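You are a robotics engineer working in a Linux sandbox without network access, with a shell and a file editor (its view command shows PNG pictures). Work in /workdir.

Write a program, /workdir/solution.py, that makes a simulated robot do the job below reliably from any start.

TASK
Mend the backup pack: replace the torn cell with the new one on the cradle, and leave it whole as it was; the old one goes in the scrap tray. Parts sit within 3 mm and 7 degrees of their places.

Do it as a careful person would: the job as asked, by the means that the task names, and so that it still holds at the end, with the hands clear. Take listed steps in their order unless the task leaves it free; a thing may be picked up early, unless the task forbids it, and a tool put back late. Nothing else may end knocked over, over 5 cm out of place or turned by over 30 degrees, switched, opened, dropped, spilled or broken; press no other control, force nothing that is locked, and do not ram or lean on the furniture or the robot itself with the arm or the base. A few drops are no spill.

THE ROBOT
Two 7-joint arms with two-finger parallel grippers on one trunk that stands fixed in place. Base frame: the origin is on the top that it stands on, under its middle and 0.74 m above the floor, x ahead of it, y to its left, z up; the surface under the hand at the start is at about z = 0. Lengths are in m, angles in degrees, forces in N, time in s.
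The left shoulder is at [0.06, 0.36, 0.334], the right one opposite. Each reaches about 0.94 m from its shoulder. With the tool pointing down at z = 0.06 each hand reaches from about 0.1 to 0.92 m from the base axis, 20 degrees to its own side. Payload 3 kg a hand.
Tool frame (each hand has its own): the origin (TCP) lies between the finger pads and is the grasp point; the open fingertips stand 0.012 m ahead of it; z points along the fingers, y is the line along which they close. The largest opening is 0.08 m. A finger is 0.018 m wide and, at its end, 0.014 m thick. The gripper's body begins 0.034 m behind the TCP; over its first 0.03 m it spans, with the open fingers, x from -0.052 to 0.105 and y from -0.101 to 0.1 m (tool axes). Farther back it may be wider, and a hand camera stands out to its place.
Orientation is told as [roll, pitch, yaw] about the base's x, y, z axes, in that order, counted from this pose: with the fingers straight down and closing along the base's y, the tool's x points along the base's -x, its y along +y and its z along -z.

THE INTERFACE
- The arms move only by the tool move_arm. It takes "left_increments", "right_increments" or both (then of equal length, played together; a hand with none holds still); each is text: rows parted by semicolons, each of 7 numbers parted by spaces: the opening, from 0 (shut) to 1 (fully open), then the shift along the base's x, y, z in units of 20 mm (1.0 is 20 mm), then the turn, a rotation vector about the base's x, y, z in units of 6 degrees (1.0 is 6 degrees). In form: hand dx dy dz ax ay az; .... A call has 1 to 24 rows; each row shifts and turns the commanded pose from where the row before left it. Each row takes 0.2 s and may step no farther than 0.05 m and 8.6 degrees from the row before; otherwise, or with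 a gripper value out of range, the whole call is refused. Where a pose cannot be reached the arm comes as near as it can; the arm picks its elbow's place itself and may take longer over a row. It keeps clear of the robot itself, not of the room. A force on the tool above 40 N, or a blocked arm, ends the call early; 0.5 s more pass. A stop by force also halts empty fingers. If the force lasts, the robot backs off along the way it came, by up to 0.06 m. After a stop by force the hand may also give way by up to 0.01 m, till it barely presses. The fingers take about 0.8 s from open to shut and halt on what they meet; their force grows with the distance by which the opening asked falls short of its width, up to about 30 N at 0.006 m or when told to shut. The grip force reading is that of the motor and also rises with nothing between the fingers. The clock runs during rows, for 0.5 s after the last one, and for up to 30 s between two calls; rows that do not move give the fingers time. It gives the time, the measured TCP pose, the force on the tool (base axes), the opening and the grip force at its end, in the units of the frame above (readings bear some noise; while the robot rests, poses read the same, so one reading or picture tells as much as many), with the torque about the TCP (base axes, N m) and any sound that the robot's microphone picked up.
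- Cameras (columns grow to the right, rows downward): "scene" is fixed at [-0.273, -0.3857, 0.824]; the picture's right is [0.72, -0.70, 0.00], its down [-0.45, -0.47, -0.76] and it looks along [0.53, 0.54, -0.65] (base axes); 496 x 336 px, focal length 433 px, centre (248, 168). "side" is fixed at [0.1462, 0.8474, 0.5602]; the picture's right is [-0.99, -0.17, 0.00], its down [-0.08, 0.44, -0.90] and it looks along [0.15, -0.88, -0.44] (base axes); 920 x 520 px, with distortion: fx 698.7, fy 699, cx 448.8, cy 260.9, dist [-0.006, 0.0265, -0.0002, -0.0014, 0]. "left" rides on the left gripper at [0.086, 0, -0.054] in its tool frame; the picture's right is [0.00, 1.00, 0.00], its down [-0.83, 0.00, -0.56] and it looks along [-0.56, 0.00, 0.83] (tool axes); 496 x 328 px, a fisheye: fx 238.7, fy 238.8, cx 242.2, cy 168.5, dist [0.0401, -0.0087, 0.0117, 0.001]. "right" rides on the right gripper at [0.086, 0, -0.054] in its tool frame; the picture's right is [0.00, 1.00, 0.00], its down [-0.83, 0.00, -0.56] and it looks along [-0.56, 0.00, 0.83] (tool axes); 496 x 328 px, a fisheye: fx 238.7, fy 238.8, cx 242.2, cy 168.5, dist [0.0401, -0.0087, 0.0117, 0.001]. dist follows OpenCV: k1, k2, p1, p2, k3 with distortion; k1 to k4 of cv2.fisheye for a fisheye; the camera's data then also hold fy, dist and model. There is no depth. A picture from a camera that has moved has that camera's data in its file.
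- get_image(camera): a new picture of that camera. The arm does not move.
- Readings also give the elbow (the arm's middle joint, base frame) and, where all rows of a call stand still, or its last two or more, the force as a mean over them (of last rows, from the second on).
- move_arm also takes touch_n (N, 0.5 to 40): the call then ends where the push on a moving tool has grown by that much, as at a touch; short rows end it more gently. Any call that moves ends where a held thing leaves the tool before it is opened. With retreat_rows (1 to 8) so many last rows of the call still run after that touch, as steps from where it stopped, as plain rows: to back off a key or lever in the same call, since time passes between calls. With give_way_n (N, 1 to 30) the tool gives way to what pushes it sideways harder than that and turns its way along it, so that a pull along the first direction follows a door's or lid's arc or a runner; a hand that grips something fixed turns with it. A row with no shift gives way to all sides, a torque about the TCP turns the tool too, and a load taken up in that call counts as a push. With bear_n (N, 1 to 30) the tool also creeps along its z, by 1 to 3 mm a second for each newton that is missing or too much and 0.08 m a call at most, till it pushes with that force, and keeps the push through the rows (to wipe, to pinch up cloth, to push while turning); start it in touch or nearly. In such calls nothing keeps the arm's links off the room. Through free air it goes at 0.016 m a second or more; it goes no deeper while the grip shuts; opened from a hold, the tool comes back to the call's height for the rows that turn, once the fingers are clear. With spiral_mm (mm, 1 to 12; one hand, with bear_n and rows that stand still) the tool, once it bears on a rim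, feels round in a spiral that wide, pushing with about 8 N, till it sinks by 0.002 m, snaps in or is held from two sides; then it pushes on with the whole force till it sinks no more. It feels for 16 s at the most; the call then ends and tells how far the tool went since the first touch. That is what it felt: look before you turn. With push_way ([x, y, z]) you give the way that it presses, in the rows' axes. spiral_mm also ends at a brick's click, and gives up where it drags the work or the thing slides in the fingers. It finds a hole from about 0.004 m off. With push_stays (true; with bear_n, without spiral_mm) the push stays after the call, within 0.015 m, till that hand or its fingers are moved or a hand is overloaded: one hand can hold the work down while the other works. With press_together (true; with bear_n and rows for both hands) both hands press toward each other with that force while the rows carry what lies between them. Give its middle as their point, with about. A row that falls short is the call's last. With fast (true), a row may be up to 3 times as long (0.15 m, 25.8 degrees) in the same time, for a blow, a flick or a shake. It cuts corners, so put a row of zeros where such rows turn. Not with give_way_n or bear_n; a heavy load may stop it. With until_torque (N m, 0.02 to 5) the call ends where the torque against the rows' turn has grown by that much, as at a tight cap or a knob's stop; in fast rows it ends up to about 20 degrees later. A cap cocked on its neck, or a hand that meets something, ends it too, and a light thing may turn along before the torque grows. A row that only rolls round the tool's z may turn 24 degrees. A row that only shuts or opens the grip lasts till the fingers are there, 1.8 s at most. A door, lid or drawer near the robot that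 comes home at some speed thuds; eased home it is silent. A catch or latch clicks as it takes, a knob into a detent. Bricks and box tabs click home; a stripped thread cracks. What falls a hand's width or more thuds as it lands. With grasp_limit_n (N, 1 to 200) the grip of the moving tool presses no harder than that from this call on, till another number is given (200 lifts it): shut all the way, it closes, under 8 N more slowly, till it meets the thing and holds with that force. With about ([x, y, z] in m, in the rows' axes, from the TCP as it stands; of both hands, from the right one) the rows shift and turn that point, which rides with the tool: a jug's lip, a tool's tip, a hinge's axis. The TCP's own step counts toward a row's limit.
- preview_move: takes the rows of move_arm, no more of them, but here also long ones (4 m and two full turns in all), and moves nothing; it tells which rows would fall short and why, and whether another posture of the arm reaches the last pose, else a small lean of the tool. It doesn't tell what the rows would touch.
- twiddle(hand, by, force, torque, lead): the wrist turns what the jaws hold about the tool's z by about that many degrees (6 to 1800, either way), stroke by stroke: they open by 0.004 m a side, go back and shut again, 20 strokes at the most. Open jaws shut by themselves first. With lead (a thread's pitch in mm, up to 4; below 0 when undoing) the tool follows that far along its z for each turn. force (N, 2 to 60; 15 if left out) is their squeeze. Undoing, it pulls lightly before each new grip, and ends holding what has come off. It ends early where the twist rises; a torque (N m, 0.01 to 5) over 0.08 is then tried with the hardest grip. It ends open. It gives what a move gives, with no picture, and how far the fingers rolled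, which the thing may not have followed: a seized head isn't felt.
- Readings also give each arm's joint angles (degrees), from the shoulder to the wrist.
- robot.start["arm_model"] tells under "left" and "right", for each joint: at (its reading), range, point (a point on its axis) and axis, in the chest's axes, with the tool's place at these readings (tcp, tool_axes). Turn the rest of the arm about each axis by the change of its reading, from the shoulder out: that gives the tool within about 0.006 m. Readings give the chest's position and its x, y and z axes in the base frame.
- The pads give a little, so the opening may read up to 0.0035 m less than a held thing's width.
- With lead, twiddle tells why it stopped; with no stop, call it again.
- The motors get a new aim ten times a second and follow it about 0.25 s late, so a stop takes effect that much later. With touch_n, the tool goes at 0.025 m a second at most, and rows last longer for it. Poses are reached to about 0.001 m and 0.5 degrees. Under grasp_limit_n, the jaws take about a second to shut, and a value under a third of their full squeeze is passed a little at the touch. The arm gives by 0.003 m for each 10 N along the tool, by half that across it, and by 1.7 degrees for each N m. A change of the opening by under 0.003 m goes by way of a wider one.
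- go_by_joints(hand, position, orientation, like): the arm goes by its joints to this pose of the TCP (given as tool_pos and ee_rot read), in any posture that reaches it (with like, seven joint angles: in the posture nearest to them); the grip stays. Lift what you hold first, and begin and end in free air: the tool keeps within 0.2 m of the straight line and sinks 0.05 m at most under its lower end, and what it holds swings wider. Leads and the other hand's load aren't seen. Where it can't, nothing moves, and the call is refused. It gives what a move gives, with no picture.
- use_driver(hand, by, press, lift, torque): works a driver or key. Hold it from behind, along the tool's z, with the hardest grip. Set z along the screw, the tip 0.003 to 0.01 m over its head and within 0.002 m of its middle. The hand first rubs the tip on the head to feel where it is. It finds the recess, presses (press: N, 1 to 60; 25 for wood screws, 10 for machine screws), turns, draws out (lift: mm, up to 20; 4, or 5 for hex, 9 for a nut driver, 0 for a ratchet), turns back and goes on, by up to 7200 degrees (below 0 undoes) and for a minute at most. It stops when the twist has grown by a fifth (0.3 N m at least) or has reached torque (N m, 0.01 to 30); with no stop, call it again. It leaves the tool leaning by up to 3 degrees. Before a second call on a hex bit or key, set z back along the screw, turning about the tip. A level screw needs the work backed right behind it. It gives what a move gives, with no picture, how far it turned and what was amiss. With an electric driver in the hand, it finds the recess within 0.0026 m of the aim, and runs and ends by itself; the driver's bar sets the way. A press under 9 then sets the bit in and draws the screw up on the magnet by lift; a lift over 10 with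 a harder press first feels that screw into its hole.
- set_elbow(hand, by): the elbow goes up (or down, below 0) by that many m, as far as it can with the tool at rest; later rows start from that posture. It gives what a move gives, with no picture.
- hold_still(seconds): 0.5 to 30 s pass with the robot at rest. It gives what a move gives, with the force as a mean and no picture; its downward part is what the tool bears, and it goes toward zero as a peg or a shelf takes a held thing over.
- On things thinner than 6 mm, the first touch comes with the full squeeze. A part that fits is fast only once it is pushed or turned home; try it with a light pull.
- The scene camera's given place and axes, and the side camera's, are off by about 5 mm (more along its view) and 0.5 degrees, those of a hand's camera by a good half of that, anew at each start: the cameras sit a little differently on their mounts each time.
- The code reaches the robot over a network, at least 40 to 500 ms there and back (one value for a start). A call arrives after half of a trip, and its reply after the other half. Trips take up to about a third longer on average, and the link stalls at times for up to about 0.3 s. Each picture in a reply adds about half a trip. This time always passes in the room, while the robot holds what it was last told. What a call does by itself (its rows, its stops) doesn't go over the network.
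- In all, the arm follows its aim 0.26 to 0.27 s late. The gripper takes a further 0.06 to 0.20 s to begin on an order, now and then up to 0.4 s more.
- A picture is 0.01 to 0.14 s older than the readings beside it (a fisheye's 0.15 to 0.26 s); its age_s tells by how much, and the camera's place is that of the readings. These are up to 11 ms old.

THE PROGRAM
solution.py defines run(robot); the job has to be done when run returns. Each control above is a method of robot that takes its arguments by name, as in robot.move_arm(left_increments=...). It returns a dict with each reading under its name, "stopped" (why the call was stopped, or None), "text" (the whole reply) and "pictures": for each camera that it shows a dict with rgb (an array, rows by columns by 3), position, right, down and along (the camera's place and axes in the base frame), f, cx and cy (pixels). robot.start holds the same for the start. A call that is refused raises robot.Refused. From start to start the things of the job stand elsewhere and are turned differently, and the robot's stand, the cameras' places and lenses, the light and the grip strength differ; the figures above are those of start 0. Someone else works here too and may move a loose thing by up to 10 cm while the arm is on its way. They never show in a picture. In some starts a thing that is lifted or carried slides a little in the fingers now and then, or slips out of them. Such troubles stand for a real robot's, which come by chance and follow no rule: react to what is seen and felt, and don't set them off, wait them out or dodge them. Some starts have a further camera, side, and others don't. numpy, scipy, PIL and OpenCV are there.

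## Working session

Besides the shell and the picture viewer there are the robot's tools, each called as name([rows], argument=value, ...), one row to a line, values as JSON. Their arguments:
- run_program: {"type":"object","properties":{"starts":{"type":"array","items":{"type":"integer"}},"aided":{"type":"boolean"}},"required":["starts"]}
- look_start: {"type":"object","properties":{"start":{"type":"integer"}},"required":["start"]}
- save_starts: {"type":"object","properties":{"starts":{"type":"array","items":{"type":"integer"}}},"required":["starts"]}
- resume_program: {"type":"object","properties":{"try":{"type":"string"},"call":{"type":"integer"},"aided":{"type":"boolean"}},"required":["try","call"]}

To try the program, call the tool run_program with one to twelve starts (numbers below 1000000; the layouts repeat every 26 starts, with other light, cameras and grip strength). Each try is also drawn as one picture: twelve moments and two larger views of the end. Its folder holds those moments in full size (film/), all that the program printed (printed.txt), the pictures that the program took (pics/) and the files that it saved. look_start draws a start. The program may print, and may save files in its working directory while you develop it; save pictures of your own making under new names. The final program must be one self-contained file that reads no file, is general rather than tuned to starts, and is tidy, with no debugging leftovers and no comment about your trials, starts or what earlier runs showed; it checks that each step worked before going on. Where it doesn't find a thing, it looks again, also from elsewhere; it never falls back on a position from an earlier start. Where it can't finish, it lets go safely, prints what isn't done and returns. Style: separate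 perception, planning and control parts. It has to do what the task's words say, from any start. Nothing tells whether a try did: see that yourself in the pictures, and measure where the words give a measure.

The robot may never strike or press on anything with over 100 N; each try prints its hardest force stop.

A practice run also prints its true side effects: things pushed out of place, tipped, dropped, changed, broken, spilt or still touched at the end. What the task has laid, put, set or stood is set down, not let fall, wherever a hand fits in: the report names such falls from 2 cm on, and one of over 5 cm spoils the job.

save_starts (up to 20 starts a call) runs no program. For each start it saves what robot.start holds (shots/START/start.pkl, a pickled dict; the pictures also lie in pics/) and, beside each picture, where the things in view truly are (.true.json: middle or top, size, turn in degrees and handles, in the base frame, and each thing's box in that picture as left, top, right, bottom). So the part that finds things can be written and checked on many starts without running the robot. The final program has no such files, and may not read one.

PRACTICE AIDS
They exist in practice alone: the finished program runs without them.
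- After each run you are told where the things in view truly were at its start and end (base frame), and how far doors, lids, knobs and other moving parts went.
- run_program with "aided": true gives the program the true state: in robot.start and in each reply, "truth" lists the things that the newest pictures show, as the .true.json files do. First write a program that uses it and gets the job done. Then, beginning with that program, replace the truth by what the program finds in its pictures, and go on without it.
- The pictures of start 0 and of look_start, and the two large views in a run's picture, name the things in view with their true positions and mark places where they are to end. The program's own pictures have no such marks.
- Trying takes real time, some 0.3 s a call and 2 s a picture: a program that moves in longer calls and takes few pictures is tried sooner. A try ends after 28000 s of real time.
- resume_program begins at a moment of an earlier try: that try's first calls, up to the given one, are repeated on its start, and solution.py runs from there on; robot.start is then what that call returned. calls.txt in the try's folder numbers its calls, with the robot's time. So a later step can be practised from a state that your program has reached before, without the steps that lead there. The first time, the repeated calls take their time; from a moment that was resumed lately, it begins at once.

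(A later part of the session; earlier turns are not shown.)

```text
start 17: the program ran to its end; ended at 71 s after 45 calls; force stops 0; side effects: none; picture: runs/008_start17/film.png
truly, at the start (base frame, m): cell middle [0.095, 0.12, 0.017], turned -112.0 degrees; pack lid middle [0.248, -0.03, 0.049], turned -90.0 degrees; scrap top [0.203, -0.25, 0.004], turned -90.0 degrees; pack leaflet middle [0.438, 0.058, 0.133], turned -94.0 degrees; thumb nut middle [0.383, -0.49, 0.007], turned -90.0 degrees; thumb nut middle [0.383, -0.555, 0.007], turned -90.0 degrees; lower holder middle [0.308, -0.525, 0.043], turned -90.0 degrees; scrap tray middle [0.203, -0.25, 0.013], turned -90.0 degrees; module cell middle [0.203, -0.488, 0.037], turned 51.0 degrees; module cell middle [0.203, -0.526, 0.037], turned -43.0 degrees; module cell middle [0.163, -0.488, 0.037], turned -90.0 degrees; module cell middle [0.203, -0.564, 0.037], turned 145.0 degrees
truly, at the end (base frame, m): cell middle [0.095, 0.12, 0.017], turned -112.0 degrees; pack lid middle [0.248, -0.03, 0.049], turned -90.0 degrees; scrap top [0.203, -0.25, 0.004], turned -90.0 degrees; pack leaflet middle [0.438, 0.058, 0.133], turned -94.0 degrees
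3] T=[0.0, -0.02, -0.01] w=0.0801 gf=0.0 q=[-71.4, -10.8, 1.2, 117.7, 0.2, 73.4, -0.2]
47.2 r gbj: p=[0.542, -0.4898, 0.4196] cmd=[ 0.542  -0.4898  0.4196] r=[0.2, 0.0, -14.9] F=[-0.2, -1.0, 0.2] T=[0.06, -0.05, -0.03] w=0.0801 gf=0.1 q=[-15.9, -11.1, 0.7, 118.1, 0.3, 73.0, -0.5]
49.6 r gbj: p=[0.4425, -0.0383, 0.4202] cmd=[ 0.4425 -0.0383  0.4202] r=[0.0, 0.2, 40.3] F=[-0.1, 0.7, 0.0] T=[-0.03, 0.01, 0.02] w=0.0801 gf=0.1 q=[38.0, -10.9, 1.9, 117.8, 0.4, 73.3, -0.5]
51.6 r go: p=[0.4203, -0.041, 0.3602] cmd=[ 0.42 -0.04  0.36] r=[-0.5, 29.7, -0.5] F=[-0.7, 0.0, -0.1] T=[-0.02, 0.03, -0.03] w=0.0801 gf=0.0 q=[34.2, 2.5, 0.3, 109.7, 16.1, 92.9, 32.1]
52.4 r : p=[0.4203, -0.041, 0.3601] cmd=[ 0.42 -0.04  0.36] r=[-0.4, 29.7, -0.3] F=[-0.2, 0.3, 0.4] T=[-0.01, 0.0, 0.01] w=0.0801 gf=0.0 q=[34.2, 2.5, 0.3, 109.7, 16.1, 92.9, 32.0]
54.5 r go: p=[0.4005, 0.1597, 0.3298] cmd=[0.4  0.16 0.33] r=[-0.1, 19.8, 19.8] F=[0.0, 0.2, -1.1] T=[-0.01, -0.01, 0.02] w=0.0801 gf=0.0 q=[45.4, 24.2, 9.8, 84.0, 7.1, 88.5, 33.9]
56.1 r : p=[0.401, 0.1604, 0.3306] cmd=[0.4  0.16 0.33] r=[-0.1, 19.8, 19.7] F=[0.9, 0.2, 0.1] T=[0.02, 0.0, 0.01] w=0.0801 gf=0.0 q=[45.4, 24.4, 9.8, 83.7, 7.2, 88.6, 34.0]
58.6 r go: p=[0.2478, -0.0311, 0.1497] cmd=[ 0.248 -0.03   0.15 ] r=[-0.1, 9.8, -0.5] F=[-0.7, 0.1, 0.4] T=[0.0, 0.01, 0.0] w=0.0801 gf=0.1 q=[46.4, -6.0, 12.4, 156.1, 16.5, 36.0, 45.3]
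59.5 r : p=[0.2481, -0.0309, 0.1497] cmd=[ 0.248 -0.03   0.15 ] r=[-0.3, 9.9, -0.4] F=[-0.1, 0.4, 0.0] T=[-0.01, 0.03, -0.02] w=0.0801 gf=0.0 q=[46.4, -5.9, 12.4, 155.9, 16.3, 36.3, 45.3]
62.6 r go: p=[0.2483, -0.0297, 0.1402] cmd=[ 0.248 -0.03   0.14 ] r=[0.0, -0.1, 89.9] F=[0.5, -0.3, 0.2] T=[0.03, 0.0, 0.03] w=0.0801 gf=0.1 q=[50.2, -5.9, 10.6, 159.9, 2.6, 25.8, -31.5]
63.4 r : p=[0.2484, -0.0298, 0.1401] cmd=[ 0.248 -0.03   0.14 ] r=[0.0, -0.1, 89.7] F=[0.4, 0.1, -1.0] T=[0.03, -0.01, 0.05] w=0.0801 gf=0.0 q=[50.2, -5.9, 10.7, 159.9, 2.6, 25.8, -31.3]
66.4 r go: p=[0.2485, -0.03, 0.1502] cmd=[ 0.248 -0.03   0.15 ] r=[0.1, 10.1, 175.0] F=[-0.7, -0.3, 0.8] T=[-0.01, -0.01, 0.03] w=0.0801 gf=0.0 q=[57.5, -8.3, 3.3, 161.5, -21.8, 24.3, -94.5]
67.2 r : p=[0.2486, -0.03, 0.1502] cmd=[ 0.248 -0.03   0.15 ] r=[0.1, 10.1, 174.8] F=[-0.3, 0.4, 0.3] T=[0.0, 0.0, -0.02] w=0.0801 gf=0.1 q=[57.5, -8.3, 3.3, 161.5, -21.7, 24.3, -94.3]
71.4 r go: p=[0.4209, -0.0411, 0.3611] cmd=[ 0.42 -0.04  0.36] r=[0.3, 0.3, 39.5] F=[1.0, -0.3, 0.4] T=[-0.01, 0.03, 0.0] w=0.0801 gf=0.1 q=[37.3, -12.4, 3.9, 128.0, 1.2, 64.6, 1.0]

start 19: the program ran to its end; ended at 71 s after 45 calls; force stops 0; side effects: none; picture: runs/008_start19/film.png
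truly, at the start (base frame, m): cell middle [0.108, 0.146, 0.017], turned -54.0 degrees; pack lid middle [0.248, -0.03, 0.049], turned -90.0 degrees; scrap top [0.203, -0.25, 0.004], turned -90.0 degrees; pack leaflet middle [0.446, -0.157, 0.133], turned -94.0 degrees; scrap tray middle [0.203, -0.25, 0.013], turned -90.0 degrees; thumb nut middle [0.383, -0.49, 0.007], turned -90.0 degrees; lower holder middle [0.308, -0.525, 0.043], turned -90.0 degrees; module cell middle [0.203, -0.488, 0.037], turned 51.0 degrees; thumb nut middle [0.383, -0.555, 0.007], turned -90.0 degrees
truly, at the end (base frame, m): cell middle [0.108, 0.146, 0.017], turned -54.0 degrees; pack lid middle [0.248, -0.03, 0.049], turned -90.0 degrees; scrap top [0.203, -0.25, 0.004], turned -90.0 degrees; pack leaflet middle [0.446, -0.157, 0.133], turned -94.0 degrees
-1.2] T=[0.01, 0.03, -0.03] w=0.0801 gf=0.1 q=[-71.0, -11.0, 0.8, 118.0, 0.3, 73.1, -0.3]
47.2 r gbj: p=[0.542, -0.4893, 0.4199] cmd=[ 0.542  -0.4893  0.4199] r=[-0.3, 0.0, -15.2] F=[1.9, 0.3, 1.0] T=[-0.02, 0.04, 0.01] w=0.0801 gf=0.0 q=[-15.0, -11.2, 0.1, 118.1, -0.3, 73.1, 0.4]
50.3 r gbj: p=[0.4431, -0.0384, 0.4201] cmd=[ 0.4431 -0.0384  0.4201] r=[-0.2, 0.0, 40.1] F=[-0.4, -0.7, 0.8] T=[0.01, 0.02, 0.03] w=0.0801 gf=0.1 q=[38.2, -11.0, 1.7, 118.0, 0.1, 73.0, -0.2]
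52.3 r go: p=[0.4187, -0.0394, 0.3594] cmd=[ 0.42 -0.04  0.36] r=[0.1, 30.1, -0.2] F=[0.9, -0.1, -0.7] T=[0.03, 0.03, -0.01] w=0.0801 gf=0.1 q=[34.5, 2.5, 0.0, 109.9, 16.7, 92.9, 31.9]
53.1 r : p=[0.4184, -0.0397, 0.3593] cmd=[ 0.42 -0.04  0.36] r=[0.2, 30.1, -0.1] F=[-0.6, 0.0, 0.3] T=[-0.01, -0.01, 0.01] w=0.0801 gf=0.1 q=[34.5, 2.4, 0.0, 110.0, 16.7, 92.8, 31.7]
55.0 r go: p=[0.4002, 0.1606, 0.3278] cmd=[0.4  0.16 0.33] r=[0.2, 20.2, 19.8] F=[-0.3, 0.9, 0.2] T=[0.01, 0.03, 0.03] w=0.0801 gf=0.1 q=[45.6, 24.5, 9.5, 83.9, 7.8, 88.5, 33.8]
55.8 r : p=[0.4, 0.1608, 0.328] cmd=[0.4  0.16 0.33] r=[0.4, 20.2, 19.7] F=[-0.3, 0.3, -0.3] T=[-0.01, 0.0, 0.04] w=0.0801 gf=0.1 q=[45.6, 24.4, 9.5, 84.1, 7.9, 88.3, 33.8]
58.3 r go: p=[0.2464, -0.0307, 0.1489] cmd=[ 0.248 -0.03   0.15 ] r=[0.4, 10.1, 0.1] F=[-0.5, -0.3, -0.1] T=[0.0, -0.02, 0.03] w=0.0801 gf=0.0 q=[46.9, -5.9, 12.0, 156.3, 17.4, 35.8, 44.0]
59.1 r : p=[0.2468, -0.0306, 0.149] cmd=[ 0.248 -0.03   0.15 ] r=[0.2, 10.2, 0.2] F=[-0.1, -0.1, 1.1] T=[0.01, -0.01, 0.01] w=0.0801 gf=0.0 q=[46.8, -5.8, 12.0, 156.1, 17.2, 36.1, 44.1]
62.3 r go: p=[0.2476, -0.0306, 0.1396] cmd=[ 0.248 -0.03   0.14 ] r=[0.1, 0.2, 90.1] F=[0.3, 0.2, -0.5] T=[0.0, 0.0, 0.0] w=0.0801 gf=0.0 q=[50.4, -5.8, 10.5, 159.9, 2.4, 26.1, -31.5]
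63.1 r : p=[0.2478, -0.0308, 0.1394] cmd=[ 0.248 -0.03   0.14 ] r=[0.2, 0.3, 89.9] F=[0.7, 0.5, 0.0] T=[0.0, 0.01, -0.03] w=0.0801 gf=0.1 q=[50.3, -5.8, 10.5, 159.9, 2.4, 26.2, -31.3]
66.0 r go: p=[0.2477, -0.0302, 0.1495] cmd=[ 0.248 -0.03   0.15 ] r=[0.4, 10.1, 175.1] F=[-0.4, 0.3, 0.5] T=[0.0, -0.02, -0.03] w=0.0801 gf=0.1 q=[57.8, -8.2, 3.2, 161.4, -21.8, 24.6, -94.5]
66.8 r : p=[0.2478, -0.0302, 0.1495] cmd=[ 0.248 -0.03   0.15 ] r=[0.4, 10.0, 174.9] F=[-1.2, 0.0, -0.4] T=[0.03, 0.02, 0.02] w=0.0801 gf=0.0 q=[57.7, -8.2, 3.2, 161.4, -21.7, 24.6, -94.3]
70.9 r go: p=[0.4209, -0.0393, 0.3611] cmd=[ 0.42 -0.04  0.36] r=[0.3, 0.1, 39.7] F=[0.0, 0.3, 0.4] T=[-0.02, -0.01, -0.03] w=0.0801 gf=0.0 q=[37.6, -12.3, 3.7, 127.9, 1.2, 64.5, 1.0]

start 21: the program ran to its end; ended at 80 s after 45 calls; force stops 0; side effects: none; picture: runs/008_start21/film.png
truly, at the start (base frame, m): cell middle [0.149, 0.069, 0.017], turned -62.0 degrees; pack lid middle [0.348, -0.03, 0.049], turned -90.0 degrees; scrap top [0.303, -0.25, 0.004], turned -90.0 degrees; pack leaflet middle [0.554, -0.128, 0.133], turned -91.0 degrees; thumb nut middle [0.483, -0.49, 0.007], turned -90.0 degrees; module cell middle [0.303, -0.488, 0.037], turned 51.0 degrees; lower holder middle [0.408, -0.525, 0.043], turned -90.0 degrees; scrap tray middle [0.303, -0.25, 0.013], turned -90.0 degrees; thumb nut middle [0.483, -0.555, 0.007], turned -90.0 degrees; module cell middle [0.303, -0.526, 0.037], turned -43.0 degrees; module cell middle [0.263, -0.488, 0.037], turned -90.0 degrees
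truly, at the end (base frame, m): cell middle [0.149, 0.069, 0.017], turned -62.0 degrees; pack lid middle [0.348, -0.03, 0.049], turned -90.0 degrees; scrap top [0.303, -0.25, 0.004], turned -90.0 degrees; pack leaflet middle [0.554, -0.128, 0.133], turned -91.0 degrees; scrap tray middle [0.303, -0.25, 0.013], turned -90.0 degrees
02, -0.04, 0.0] w=0.0801 gf=0.1 q=[-71.7, -11.0, 1.8, 117.9, 0.2, 73.0, 0.0]
51.5 r gbj: p=[0.5435, -0.4892, 0.4201] cmd=[ 0.5435 -0.4892  0.4201] r=[0.0, 0.0, -15.2] F=[0.0, -0.2, 0.2] T=[0.01, 0.0, -0.02] w=0.0801 gf=0.0 q=[-15.1, -10.9, 0.1, 117.8, 0.1, 73.1, 0.2]
53.9 r gbj: p=[0.4431, -0.0388, 0.4201] cmd=[ 0.4431 -0.0388  0.4201] r=[-0.1, 0.0, 40.1] F=[-0.2, 0.1, 0.2] T=[0.02, 0.03, -0.04] w=0.0801 gf=0.1 q=[38.0, -11.0, 1.8, 117.9, 0.2, 73.1, -0.3]
56.2 r go: p=[0.4211, -0.0394, 0.3597] cmd=[ 0.42 -0.04  0.36] r=[-0.4, 29.9, -0.4] F=[-0.3, -0.2, -0.2] T=[-0.01, -0.01, 0.02] w=0.0801 gf=0.0 q=[34.4, 2.9, 0.1, 109.3, 16.3, 93.1, 32.1]
57.2 r : p=[0.4211, -0.0397, 0.3596] cmd=[ 0.42 -0.04  0.36] r=[-0.4, 29.9, -0.3] F=[0.8, 0.5, -0.1] T=[0.01, -0.02, 0.02] w=0.0801 gf=0.1 q=[34.4, 2.9, 0.1, 109.4, 16.2, 93.1, 31.9]
59.6 r go: p=[0.3996, 0.1587, 0.3312] cmd=[0.4  0.16 0.33] r=[0.0, 20.0, 19.9] F=[0.2, 0.3, -0.4] T=[0.03, 0.03, 0.0] w=0.0801 gf=0.1 q=[45.5, 24.0, 9.6, 84.1, 7.5, 88.7, 33.8]
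60.6 r : p=[0.3995, 0.1587, 0.3311] cmd=[0.4  0.16 0.33] r=[0.1, 20.0, 19.9] F=[-0.1, 0.9, -0.8] T=[-0.01, 0.02, 0.01] w=0.0801 gf=0.1 q=[45.5, 24.0, 9.7, 84.2, 7.5, 88.6, 33.8]
64.1 r go: p=[0.347, -0.0301, 0.1498] cmd=[ 0.348 -0.03   0.15 ] r=[0.1, 10.1, -0.1] F=[0.7, 0.1, 0.8] T=[0.02, -0.02, 0.04] w=0.0801 gf=0.1 q=[40.9, 3.1, 6.3, 144.4, 11.2, 39.8, 38.2]
65.1 r : p=[0.347, -0.0301, 0.1499] cmd=[ 0.348 -0.03   0.15 ] r=[0.1, 10.1, -0.1] F=[0.2, 0.0, 1.2] T=[0.0, -0.03, 0.03] w=0.0801 gf=0.1 q=[40.9, 3.1, 6.3, 144.5, 11.2, 39.8, 38.2]
68.8 r go: p=[0.3479, -0.0307, 0.1399] cmd=[ 0.348 -0.03   0.14 ] r=[-0.1, -0.1, 90.2] F=[-0.1, -0.3, 0.0] T=[0.01, -0.01, -0.03] w=0.0801 gf=0.1 q=[38.4, 2.3, 10.3, 149.5, -0.9, 28.1, -40.7]
69.7 r : p=[0.3479, -0.0308, 0.1399] cmd=[ 0.348 -0.03   0.14 ] r=[-0.1, -0.1, 89.9] F=[0.5, -0.7, -0.2] T=[0.02, -0.01, 0.0] w=0.0801 gf=0.0 q=[38.5, 2.3, 10.2, 149.5, -0.9, 28.1, -40.5]
73.9 r go: p=[0.3487, -0.0314, 0.1501] cmd=[ 0.348 -0.03   0.15 ] r=[0.1, 10.2, 175.0] F=[-0.3, 0.3, -0.9] T=[-0.04, 0.03, 0.01] w=0.0801 gf=0.1 q=[36.8, -0.3, 11.9, 152.4, -21.2, 23.3, -107.1]
74.9 r : p=[0.3484, -0.031, 0.1499] cmd=[ 0.348 -0.03   0.15 ] r=[0.2, 10.2, 175.1] F=[-0.2, -0.9, -0.5] T=[0.01, 0.0, 0.0] w=0.0801 gf=0.1 q=[36.9, -0.2, 12.0, 152.4, -21.2, 23.4, -107.0]
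79.6 r go: p=[0.4199, -0.0417, 0.3607] cmd=[ 0.42 -0.04  0.36] r=[0.0, 0.0, 39.6] F=[0.6, 0.4, 1.0] T=[0.04, -0.02, 0.01] w=0.0801 gf=0.0 q=[30.8, -13.0, 10.0, 128.5, 2.5, 64.3, -0.1]

start 24: the program ran to its end; ended at 77 s after 45 calls; force stops 0; side effects: none; picture: runs/008_start24/film.png
truly, at the start (base frame, m): cell middle [0.207, 0.173, 0.017], turned -96.0 degrees; pack lid middle [0.348, 0.07, 0.049], turned -90.0 degrees; scrap top [0.303, -0.15, 0.004], turned -90.0 degrees; pack leaflet middle [0.576, 0.049, 0.133], turned -106.0 degrees; thumb nut middle [0.483, -0.39, 0.007], turned -90.0 degrees; thumb nut middle [0.483, -0.455, 0.007], turned -90.0 degrees; lower holder middle [0.408, -0.425, 0.043], turned -90.0 degrees; suction cup middle [0.288, 0.633, 0.018], turned -90.0 degrees; scrap tray middle [0.303, -0.15, 0.013], turned -90.0 degrees
truly, at the end (base frame, m): cell middle [0.207, 0.173, 0.017], turned -96.0 degrees; pack lid middle [0.348, 0.07, 0.049], turned -90.0 degrees; scrap top [0.303, -0.15, 0.004], turned -90.0 degrees; pack leaflet middle [0.576, 0.049, 0.133], turned -106.0 degrees; scrap tray middle [0.303, -0.15, 0.013], turned -90.0 degrees
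0.1, -0.2, 0.9] T=[0.02, -0.01, 0.0] w=0.0799 gf=0.2 q=[-71.2, -10.8, 0.9, 117.7, 0.4, 73.3, -0.3]
51.2 r gbj: p=[0.5423, -0.49, 0.4201] cmd=[ 0.5423 -0.49    0.4201] r=[0.0, 0.2, -15.2] F=[0.7, -0.7, -0.4] T=[-0.01, 0.03, 0.03] w=0.0799 gf=0.1 q=[-15.7, -11.0, 0.5, 117.9, 0.1, 73.3, 0.0]
54.5 r gbj: p=[0.443, -0.0382, 0.4198] cmd=[ 0.443  -0.0382  0.4198] r=[0.1, 0.0, 40.0] F=[0.0, -0.2, -1.2] T=[0.0, -0.03, 0.02] w=0.0799 gf=0.2 q=[38.8, -10.9, 1.1, 117.9, 0.3, 73.0, -0.2]
56.6 r go: p=[0.4198, -0.0403, 0.3594] cmd=[ 0.42 -0.04  0.36] r=[-0.4, 29.8, 0.1] F=[-1.5, 0.3, -1.1] T=[-0.02, 0.01, -0.02] w=0.0799 gf=0.2 q=[35.1, 2.6, -0.5, 109.7, 16.1, 93.0, 31.7]
57.5 r : p=[0.4198, -0.0403, 0.3593] cmd=[ 0.42 -0.04  0.36] r=[-0.3, 29.8, 0.2] F=[-0.4, -0.2, -0.5] T=[0.0, 0.0, 0.04] w=0.0799 gf=0.1 q=[35.1, 2.6, -0.5, 109.7, 16.1, 93.0, 31.5]
59.8 r go: p=[0.4001, 0.159, 0.3299] cmd=[0.4  0.16 0.33] r=[-0.2, 19.9, 20.1] F=[-0.5, -0.2, -0.5] T=[-0.01, -0.02, 0.0] w=0.0799 gf=0.0 q=[46.1, 24.1, 9.0, 84.0, 7.3, 88.7, 33.5]
60.8 r : p=[0.4002, 0.1585, 0.3302] cmd=[0.4  0.16 0.33] r=[0.0, 19.8, 20.0] F=[1.0, -0.4, 0.0] T=[-0.01, -0.01, -0.01] w=0.0799 gf=0.0 q=[46.1, 23.9, 8.9, 84.3, 7.5, 88.5, 33.4]
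63.0 r go: p=[0.35, 0.0703, 0.1486] cmd=[0.348 0.07  0.15 ] r=[-0.1, 10.0, -0.3] F=[0.5, -0.6, -0.7] T=[0.0, 0.01, -0.02] w=0.0799 gf=0.0 q=[46.9, 14.2, 7.3, 129.0, 9.2, 43.2, 47.3]
64.0 r : p=[0.3502, 0.0704, 0.1489] cmd=[0.348 0.07  0.15 ] r=[-0.2, 10.0, -0.2] F=[0.0, -0.3, -0.4] T=[0.0, 0.04, -0.02] w=0.0799 gf=0.0 q=[46.9, 14.2, 7.3, 128.9, 9.1, 43.4, 47.3]
67.5 r go: p=[0.347, 0.0696, 0.14] cmd=[0.348 0.07  0.14 ] r=[-0.1, -0.1, 90.2] F=[0.0, 0.7, -0.1] T=[-0.03, 0.0, 0.02] w=0.0799 gf=0.0 q=[42.3, 13.1, 13.6, 134.3, -5.6, 33.0, -29.9]
68.4 r : p=[0.3475, 0.0695, 0.1402] cmd=[0.348 0.07  0.14 ] r=[-0.1, -0.1, 90.0] F=[0.4, 0.0, 0.0] T=[0.01, 0.01, 0.04] w=0.0799 gf=0.1 q=[42.3, 13.1, 13.6, 134.2, -5.5, 33.0, -29.8]
71.7 r go: p=[0.3483, 0.0689, 0.1501] cmd=[0.348 0.07  0.15 ] r=[0.1, 9.9, 175.2] F=[-0.9, 0.4, -0.3] T=[-0.01, 0.0, -0.02] w=0.0799 gf=0.1 q=[35.8, 11.4, 20.7, 136.3, -25.5, 30.7, -97.5]
72.6 r : p=[0.3484, 0.0688, 0.1501] cmd=[0.348 0.07  0.15 ] r=[0.0, 10.0, 175.0] F=[0.2, 0.7, 1.1] T=[-0.01, 0.01, 0.02] w=0.0799 gf=0.0 q=[35.9, 11.3, 20.6, 136.3, -25.6, 30.6, -97.2]
77.1 r go: p=[0.419, -0.0418, 0.3618] cmd=[ 0.42 -0.04  0.36] r=[-0.1, -0.1, 39.7] F=[0.1, -0.4, -0.6] T=[-0.01, -0.01, 0.01] w=0.0799 gf=0.2 q=[25.1, -13.5, 15.4, 128.6, 3.8, 64.3, -1.1]

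start 25: the program ran to its end; ended at 81 s after 45 calls; force stops 0; side effects: none; picture: runs/008_start25/film.png
truly, at the start (base frame, m): cell middle [0.266, 0.364, 0.017], turned -59.0 degrees; pack lid middle [0.298, 0.12, 0.049], turned -90.0 degrees; scrap top [0.253, -0.1, 0.004], turned -90.0 degrees; pack leaflet middle [0.51, 0.245, 0.133], turned -86.0 degrees; scrap tray middle [0.253, -0.1, 0.013], turned -90.0 degrees; cradle middle [0.265, 0.365, 0.008], turned -59.0 degrees
truly, at the end (base frame, m): cell middle [0.266, 0.364, 0.017], turned -59.0 degrees; pack lid middle [0.298, 0.12, 0.049], turned -90.0 degrees; scrap top [0.253, -0.1, 0.004], turned -90.0 degrees; scrap tray middle [0.253, -0.1, 0.013], turned -90.0 degrees; pack leaflet middle [0.51, 0.245, 0.133], turned -86.0 degrees
=[-0.2, 0.0, -70.0] F=[0.6, 0.4, -0.2] T=[-0.03, -0.07, 0.0] w=0.08 gf=0.1 q=[-71.4, -11.0, 1.3, 118.0, 0.0, 73.1, -0.1]
53.4 r gbj: p=[0.5425, -0.4896, 0.4199] cmd=[ 0.5425 -0.4896  0.4199] r=[0.0, -0.1, -15.0] F=[0.0, 0.1, -0.3] T=[-0.01, 0.01, -0.02] w=0.08 gf=0.0 q=[-14.9, -11.2, -0.1, 118.2, 0.0, 72.9, -0.1]
56.7 r gbj: p=[0.4436, -0.0394, 0.4199] cmd=[ 0.4436 -0.0394  0.4199] r=[0.2, 0.2, 39.8] F=[0.0, -0.1, -0.9] T=[-0.01, -0.01, -0.02] w=0.08 gf=0.1 q=[38.2, -10.9, 1.5, 117.8, 0.5, 73.3, -0.2]
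58.9 r go: p=[0.4194, -0.0399, 0.3606] cmd=[ 0.42 -0.04  0.36] r=[-0.1, 29.7, 0.2] F=[-0.4, 0.0, -0.2] T=[-0.02, 0.04, 0.0] w=0.08 gf=0.1 q=[34.6, 2.5, 0.0, 109.7, 16.2, 93.0, 31.6]
59.9 r : p=[0.4196, -0.0401, 0.3604] cmd=[ 0.42 -0.04  0.36] r=[-0.1, 29.7, 0.4] F=[0.2, 0.2, 0.0] T=[0.05, -0.02, 0.03] w=0.08 gf=0.2 q=[34.6, 2.5, 0.0, 109.6, 16.2, 93.0, 31.5]
62.3 r go: p=[0.3999, 0.1588, 0.3299] cmd=[0.4  0.16 0.33] r=[-0.1, 19.8, 20.5] F=[-0.4, 0.7, 0.5] T=[0.02, 0.01, -0.03] w=0.08 gf=0.1 q=[45.7, 24.1, 9.6, 84.1, 7.1, 88.6, 33.3]
63.3 r : p=[0.4, 0.1583, 0.3299] cmd=[0.4  0.16 0.33] r=[0.1, 19.7, 20.4] F=[0.3, 1.1, 0.2] T=[-0.01, -0.02, -0.04] w=0.08 gf=0.0 q=[45.6, 23.9, 9.5, 84.4, 7.2, 88.3, 33.3]
65.9 r go: p=[0.2986, 0.1185, 0.1505] cmd=[0.298 0.12  0.15 ] r=[0.0, 9.8, 0.3] F=[-1.2, 0.4, -0.4] T=[0.02, 0.01, 0.0] w=0.08 gf=0.0 q=[51.4, 15.8, 10.4, 126.7, 8.6, 42.8, 54.6]
66.8 r : p=[0.2986, 0.1184, 0.1507] cmd=[0.298 0.12  0.15 ] r=[0.0, 9.9, 0.3] F=[-0.7, 0.5, -0.9] T=[0.02, 0.02, 0.02] w=0.08 gf=0.1 q=[51.4, 15.7, 10.4, 126.7, 8.6, 42.9, 54.6]
70.4 r go: p=[0.2981, 0.1199, 0.14] cmd=[0.298 0.12  0.14 ] r=[-0.3, -0.1, 90.3] F=[-0.1, 0.4, -0.1] T=[-0.03, 0.02, 0.03] w=0.08 gf=0.0 q=[46.4, 15.9, 16.9, 130.4, -8.5, 34.4, -20.6]
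71.4 r : p=[0.2979, 0.1201, 0.1402] cmd=[0.298 0.12  0.14 ] r=[-0.3, -0.1, 90.1] F=[-0.1, 0.2, -0.6] T=[-0.01, -0.04, 0.01] w=0.08 gf=0.3 q=[46.4, 15.9, 16.9, 130.4, -8.5, 34.4, -20.4]
74.8 r go: p=[0.2972, 0.1211, 0.1503] cmd=[0.298 0.12  0.15 ] r=[0.0, 10.0, 175.5] F=[-0.1, 0.8, -0.1] T=[-0.01, -0.02, -0.03] w=0.08 gf=0.0 q=[39.4, 14.9, 25.2, 131.5, -28.3, 34.5, -88.4]
75.8 r : p=[0.2975, 0.121, 0.1502] cmd=[0.298 0.12  0.15 ] r=[0.0, 10.0, 175.3] F=[0.1, 0.4, -0.2] T=[0.04, 0.01, 0.04] w=0.08 gf=0.0 q=[39.4, 14.9, 25.2, 131.4, -28.3, 34.5, -88.3]
81.1 r go: p=[0.4193, -0.0395, 0.3587] cmd=[ 0.42 -0.04  0.36] r=[-0.1, -0.1, 40.4] F=[0.7, 0.2, 0.7] T=[0.02, 0.03, -0.01] w=0.08 gf=0.0 q=[24.6, -13.1, 16.1, 128.6, 3.9, 63.9, -1.7]
```

```bash
cd /workdir && ls && cat xlib.py && cat m.py && ls runs
```

```text
e1.py
e2.py
e3.py
e4.py
e5.py
e6.py
lst.py
m.py
mont.py
pics
pl.sh
runs
shots
solution.py
start0
v
xlib.py
import numpy as np, cv2, pickle, json
from scipy.spatial.transform import Rotation as Rot
R0=np.diag([-1.,1,-1])
def rpy(r=0,p=0,y=0): return Rot.from_euler('xyz',[r,p,y],degrees=True)
class Arm:
    def __init__(s,robot,hand):
        s.r=robot; s.h=hand; s.upd(robot.start); s.grip=1.0 if s.w>0.078 else (0.0 if robot.start[hand+'_gripper_force']>3 else s.w/0.08); s.n=0
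        s.sync()
    def upd(s,d):
        s.d=d; h=s.h
        s.p=np.array(d[h+'_tool_pos']); s.R=rpy(*d[h+'_ee_rot']); s.w=d[h+'_gripper_width']; s.f=np.array(d[h+'_wrist_force'])
    def sync(s): s.cp=s.p.copy(); s.cR=s.R
    def log(s,tag):
        d=s.d;h=s.h
        print(f"{d['clock']:.1f} {h[0]} {tag}: p={d[h+'_tool_pos']} cmd={np.round(s.cp,4)} r={d[h+'_ee_rot']} F={d[h+'_wrist_force']} T={d[h+'_ft_torque']} w={s.w} gf={d[h+'_gripper_force']} q={d[h+'_joint angles']}")
        ex=[l for l in d['text'].split('\n') if not l.startswith(('left_','right_','chest','clock','left joints','right joints'))]
        if ex: print('   TEXT',ex)
    def rows(s,rows,tag='',**kw):
        txt='; '.join(' '.join(f'{v:.5f}' for v in r) for r in rows)
        d=s.r.move_arm(**{s.h+'_increments':txt},**kw); s.upd(d)
        for r in rows:
            s.cp=s.cp+np.array(r[1:4])*.02; s.cR=Rot.from_rotvec(np.array(r[4:7])*6,degrees=True)*s.cR
        s.log(tag)
        if d['stopped'] or 'bear_n' in kw or 'give_way_n' in kw: s.sync()
        return d
    def go(s,p=None,R=None,grip=None,step=0.035,tag='go',**kw):
        p=s.cp if p is None else np.array(p,float); R=s.cR if R is None else R
        if grip is not None: s.grip=grip
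        dp=p-s.cp; rv=(R*s.cR.inv()).as_rotvec(degrees=True)
        n=int(max(1,np.ceil(np.linalg.norm(dp)/step),np.ceil(np.linalg.norm(rv)/8)))
        rows=[[s.grip,*(dp/n/.02),*(rv/n/6)]]*n
        for i in range(0,n,24):
            d=s.rows(rows[i:i+24],tag,**kw)
            if d['stopped']: break
        return d
    def by(s,dx=0,dy=0,dz=0,**kw): return s.go(s.cp+[dx,dy,dz],**kw)
    def jaw(s,w,**kw):
        s.grip=w/0.08
        return s.rows([[s.grip,0,0,0,0,0,0]]*3,'jaw',**kw)
    def pic(s,name,cam=None):
        cam=cam or s.h
        d=s.r.get_image(camera=cam)
        pc=d['pictures'][cam]
        pickle.dump(dict(pic=pc,p=s.p,rpy=s.d[s.h+'_ee_rot'],w=s.w,truth=d.get('truth')),open(f'x_{name}.pkl','wb'))
        cv2.imwrite(f'x_{name}.png',pc['rgb'][:,:,::-1])
        return d
def things(d):
    t=d['truth']
    return t['things'] if isinstance(t,dict) else t
def find(d,name): return [t for t in things(d) if t['name']==name]
def ptruth(d):
    for t in things(d):
        if t['name'] not in('thumb nut','module cell','lower holder','pack leaflet','scrap','suction cup','cell caddy'): print('    ',{k:v for k,v in t.items() if k!='box'})
def settle(A,p,R=None,tol=0.00045,n=6,gain=0.6):
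    p=np.array(p)
    for i in range(n):
        e=p-A.p
        if np.abs(e).max()<tol: break
        A.go(A.cp+gain*e,tag='  settle e=%s'%np.round(e*1000,1))
import sys,cv2,numpy as np
# usage: m.py out cols scale rot files...
out,cols,sc,rot=sys.argv[1],int(sys.argv[2]),float(sys.argv[3]),int(sys.argv[4])
ims=[]
for f in sys.argv[5:]:
    im=cv2.imread(f)
    if rot: im=im[::-1,::-1]
    im=cv2.resize(im,(int(496*sc),int(328*sc)),interpolation=cv2.INTER_CUBIC if sc>1 else cv2.INTER_AREA)
    cv2.putText(im,'/'.join(f.split('/')[-3:]).replace('runs/','').replace('pics/',''),(5,18),0,.55,(0,0,255),2); ims.append(im)
while len(ims)%cols: ims.append(ims[0]*0)
cv2.imwrite(out,np.vstack([np.hstack(ims[i:i+cols]) for i in range(0,len(ims),cols)]))
003_start0
004_start0
005_start0
006_start0
007_start0
008_start0
008_start1
008_start11
008_start15
008_start17
008_start19
008_start2
008_start21
008_start24
008_start25
008_start5
008_start8
```

```bash
cd /workdir && cat e4.py e5.py e6.py | head -300; cat lst.py pl.sh
```

```text
def run(robot):
    L=Arm(robot,'left'); A=Arm(robot,'right')
    x,y=0.298,0.02
    Y=rpy(0,0,90)
    A.go([0.26,-0.19,0.093],rpy())
    A.go([0.26,-0.19,0.035]); A.pic('t0')
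    A.go([0.26,-0.19,0.015],touch_n=3,step=0.002); A.jaw(0.03); A.by(dz=0.08); d=A.pic('t1'); ptruth(d)
    A.go([0.3,0,0.13]); 
    c=np.array([0.157,0.165])
    A.go([*c,0.13],rpy(0,0,-9),grip=1); A.pic('n0')
    A.go([*c,0.06]); A.pic('n1')
    A.go([*c,0.06],grip=0.4);A.go([*c,0.027]); settle(A,[*c,0.027]); A.pic('n2')
    A.jaw(0); A.by(dz=0.08,step=0.01); d=A.pic('n3'); ptruth(d)
    cy=0.004
    A.go([x,cy,0.1],rpy()); A.go([x,cy,0.046]); settle(A,[x,cy,0.046]); A.pic('n4')
    for i in range(12):
        A.by(dz=-0.002)
        if A.f[2]>8: break
    d=A.pic('n5'); ptruth(d)
    A.jaw(0.0205); A.by(dz=0.02,step=0.004); A.by(dz=0.04); d=A.pic('n6'); ptruth(d)
    A.go([x,y,0.13],Y)
    def back(name,src,zs,w,dst,zd):
        A.go([*src,0.13],Y,grip=w/0.08); 
        A.go([*src,zs+0.025],step=0.02); d=A.pic(name+'_a')
        A.by(dz=-0.025,step=0.01); settle(A,[*src,zs]); d=A.pic(name+'_b')
        A.jaw(0); A.pic(name+'_c')
        A.go([*src,0.13],step=0.02); d=A.pic(name+'_d'); ptruth(d)
        A.go([*dst,0.13])
        A.go([*dst,zd+0.012]); settle(A,[*dst,zd+0.012]); d=A.pic(name+'_f'); ptruth(d)
        for i in range(14):
            A.by(dz=-0.0015)
            if A.f[2]>15: break
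        A.jaw(w)
        A.go([*dst,0.10]);d=A.pic(name+'_e'); ptruth(d)
        A.go([*dst,0.13])
    back('clipB',(0.371,-0.169),0.0135,0.026,(x+0.022,y),0.0405)
    back('clipA',(0.222,0.251),0.0135,0.026,(x-0.022,y),0.0405)
    back('board',(0.168,0.021),0.015,0.045,(x,y),0.056)
    back('lid',(0.33,0.329),0.065,0.04,(x,y),0.079)
CELLS=[(0.113,0.163,-117),(0.138,0.226,-58),(0.105,0.186,-69),(0.197,0.249,-106),(0.164,0.233,-67),(0.135,0.129,-88),(0.095,0.12,-112),(0.105,0.126,-115),(0.108,0.146,-54),(0.149,0.069,-62),(0.207,0.262,-54),(0.266,0.364,-59)]
def prev(A,poses):
    p,R=A.cp,A.cR; rows=[]
    for q,S in poses:
        rows.append([0.4,*((np.array(q)-p)/.02),*((S*R.inv()).as_rotvec(degrees=True)/6)]); p,R=np.array(q),S
    return A.r.preview_move(**{A.h+'_increments':'; '.join(' '.join(f'{v:.4f}' for v in r) for r in rows)})
def run(robot):
    import time,re
    L=Arm(robot,'left'); A=Arm(robot,'right')
    L.go([*L.p[:2],0.4]); A.go([*A.p[:2],0.4])
    L.go([0.48,0.6,0.42]); L.go([0.12,0.86,0.42],rpy(0,0,60))
    d=robot.go_by_joints(hand='left',position=[0.12,0.86,0.42],orientation=[0,0,60],like=[-83,-10,0,115,0,75,-23]); L.upd(d); L.sync(); L.log('gbj')
    A.go([0.35,0.0,0.35],rpy(0,0,50)); A.go([0.3,0.05,0.2],rpy(0,0,90))
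    first=True
    for x,y,a in CELLS:
        out=[]
        for dy,pt in((0,0),(0,20),(180,0),(180,-20),(90,0),(90,20)):
            R=rpy(0,pt,a+90+dy)
            t=time.time();d=prev(A,[((x,y,0.15),R),((x,y,0.08),R),((x,y,0.027),R)])
            if first: print(d,time.time()-t); first=False
            out.append(f'  {dy},{pt}: '+d['text'][:230].replace('\n','|'))
        print(x,y,a); print('\n'.join(out))
def run(robot):
    L=Arm(robot,'left'); A=Arm(robot,'right')
    x,y=find(robot.start,'pack lid')[0]['centre'][:2]
    L.go([*L.p[:2],0.42]); A.go([*A.p[:2],0.42])
    def swing(B,azs):
        s=1 if B.h=='right' else -1
        for az in azs:
            p=[0.06+0.5*np.cos(np.radians(az)), s*(-0.36+0.5*np.sin(np.radians(az))),0.42]
            d=robot.go_by_joints(hand=B.h,position=p,orientation=[0,0,s*az],like=[az,-10,0,117,0,73,0]); B.upd(d); B.sync(); B.log('gbj')
    def shot(B,name,p,R):
        B.go(p,R); B.rows([[1,0,0,0,0,0,0]]); B.pic(name)
    swing(A,[-30,-80,-125])
    for B in (L,A):
        s=1 if B.h=='right' else -1; h=B.h[0]
        swing(B,[-70,-15,40] if s==1 else [40])
        shot(B,h+'s0',[0.42,-s*0.04,0.36],rpy(0,30,0))
        shot(B,h+'s1',[0.40,s*0.16,0.33],rpy(0,20,s*20))
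        shot(B,h+'c0',[x+0.0,y,0.15],rpy(0,10,0))
        shot(B,h+'c1',[x,y,0.14],rpy(0,0,s*90))
        shot(B,h+'c2',[x,y,0.15],rpy(0,10,s*175))
        B.go([0.42,-s*0.04,0.36],rpy(0,0,s*40))
        if s==-1: swing(B,[40,-15,-70,-125])
import json,pickle,glob
for s in range(28):
    d=pickle.load(open(f'shots/{s}/start.pkl','rb'))
    t=json.load(open(f'shots/{s}/pics/000_scene.true.json'))
    print(s,d['left_tool_pos'],d['right_tool_pos'],list(d['pictures']), d['pictures']['scene']['position'],d['pictures'].get('side',{}).get('position'), d['chest position'])
    for th in t['things']:
        if th['name']!='scrap': print('    ',th['name'],th.get('centre'),th['size'],th['yaw'])
d=pickle.load(open(f'shots/0/start.pkl','rb'))
for k,v in d.items():
    if k!='pictures': print(k,repr(v))
print({k:(v if k!='rgb' else v.shape) for k,v in d['pictures']['left'].items()})
sed 's/ q=\[[^]]*\]//; s/ stop=None//' $1/printed.txt | cut -c1-${2:-330}
```

```bash
cd /workdir && python m.py v/a.png 3 1.0 1 $(for s in 0 1 2 5 8 11 15 17 19 21 24 25; do echo runs/008_start$s/x_rs0.png; done) && python m.py v/b.png 3 1.0 1 $(for s in 0 1 2 5 8 11 15 17 19 21 24 25; do echo runs/008_start$s/x_rc1.png; done)
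```

```text
(no output)
```

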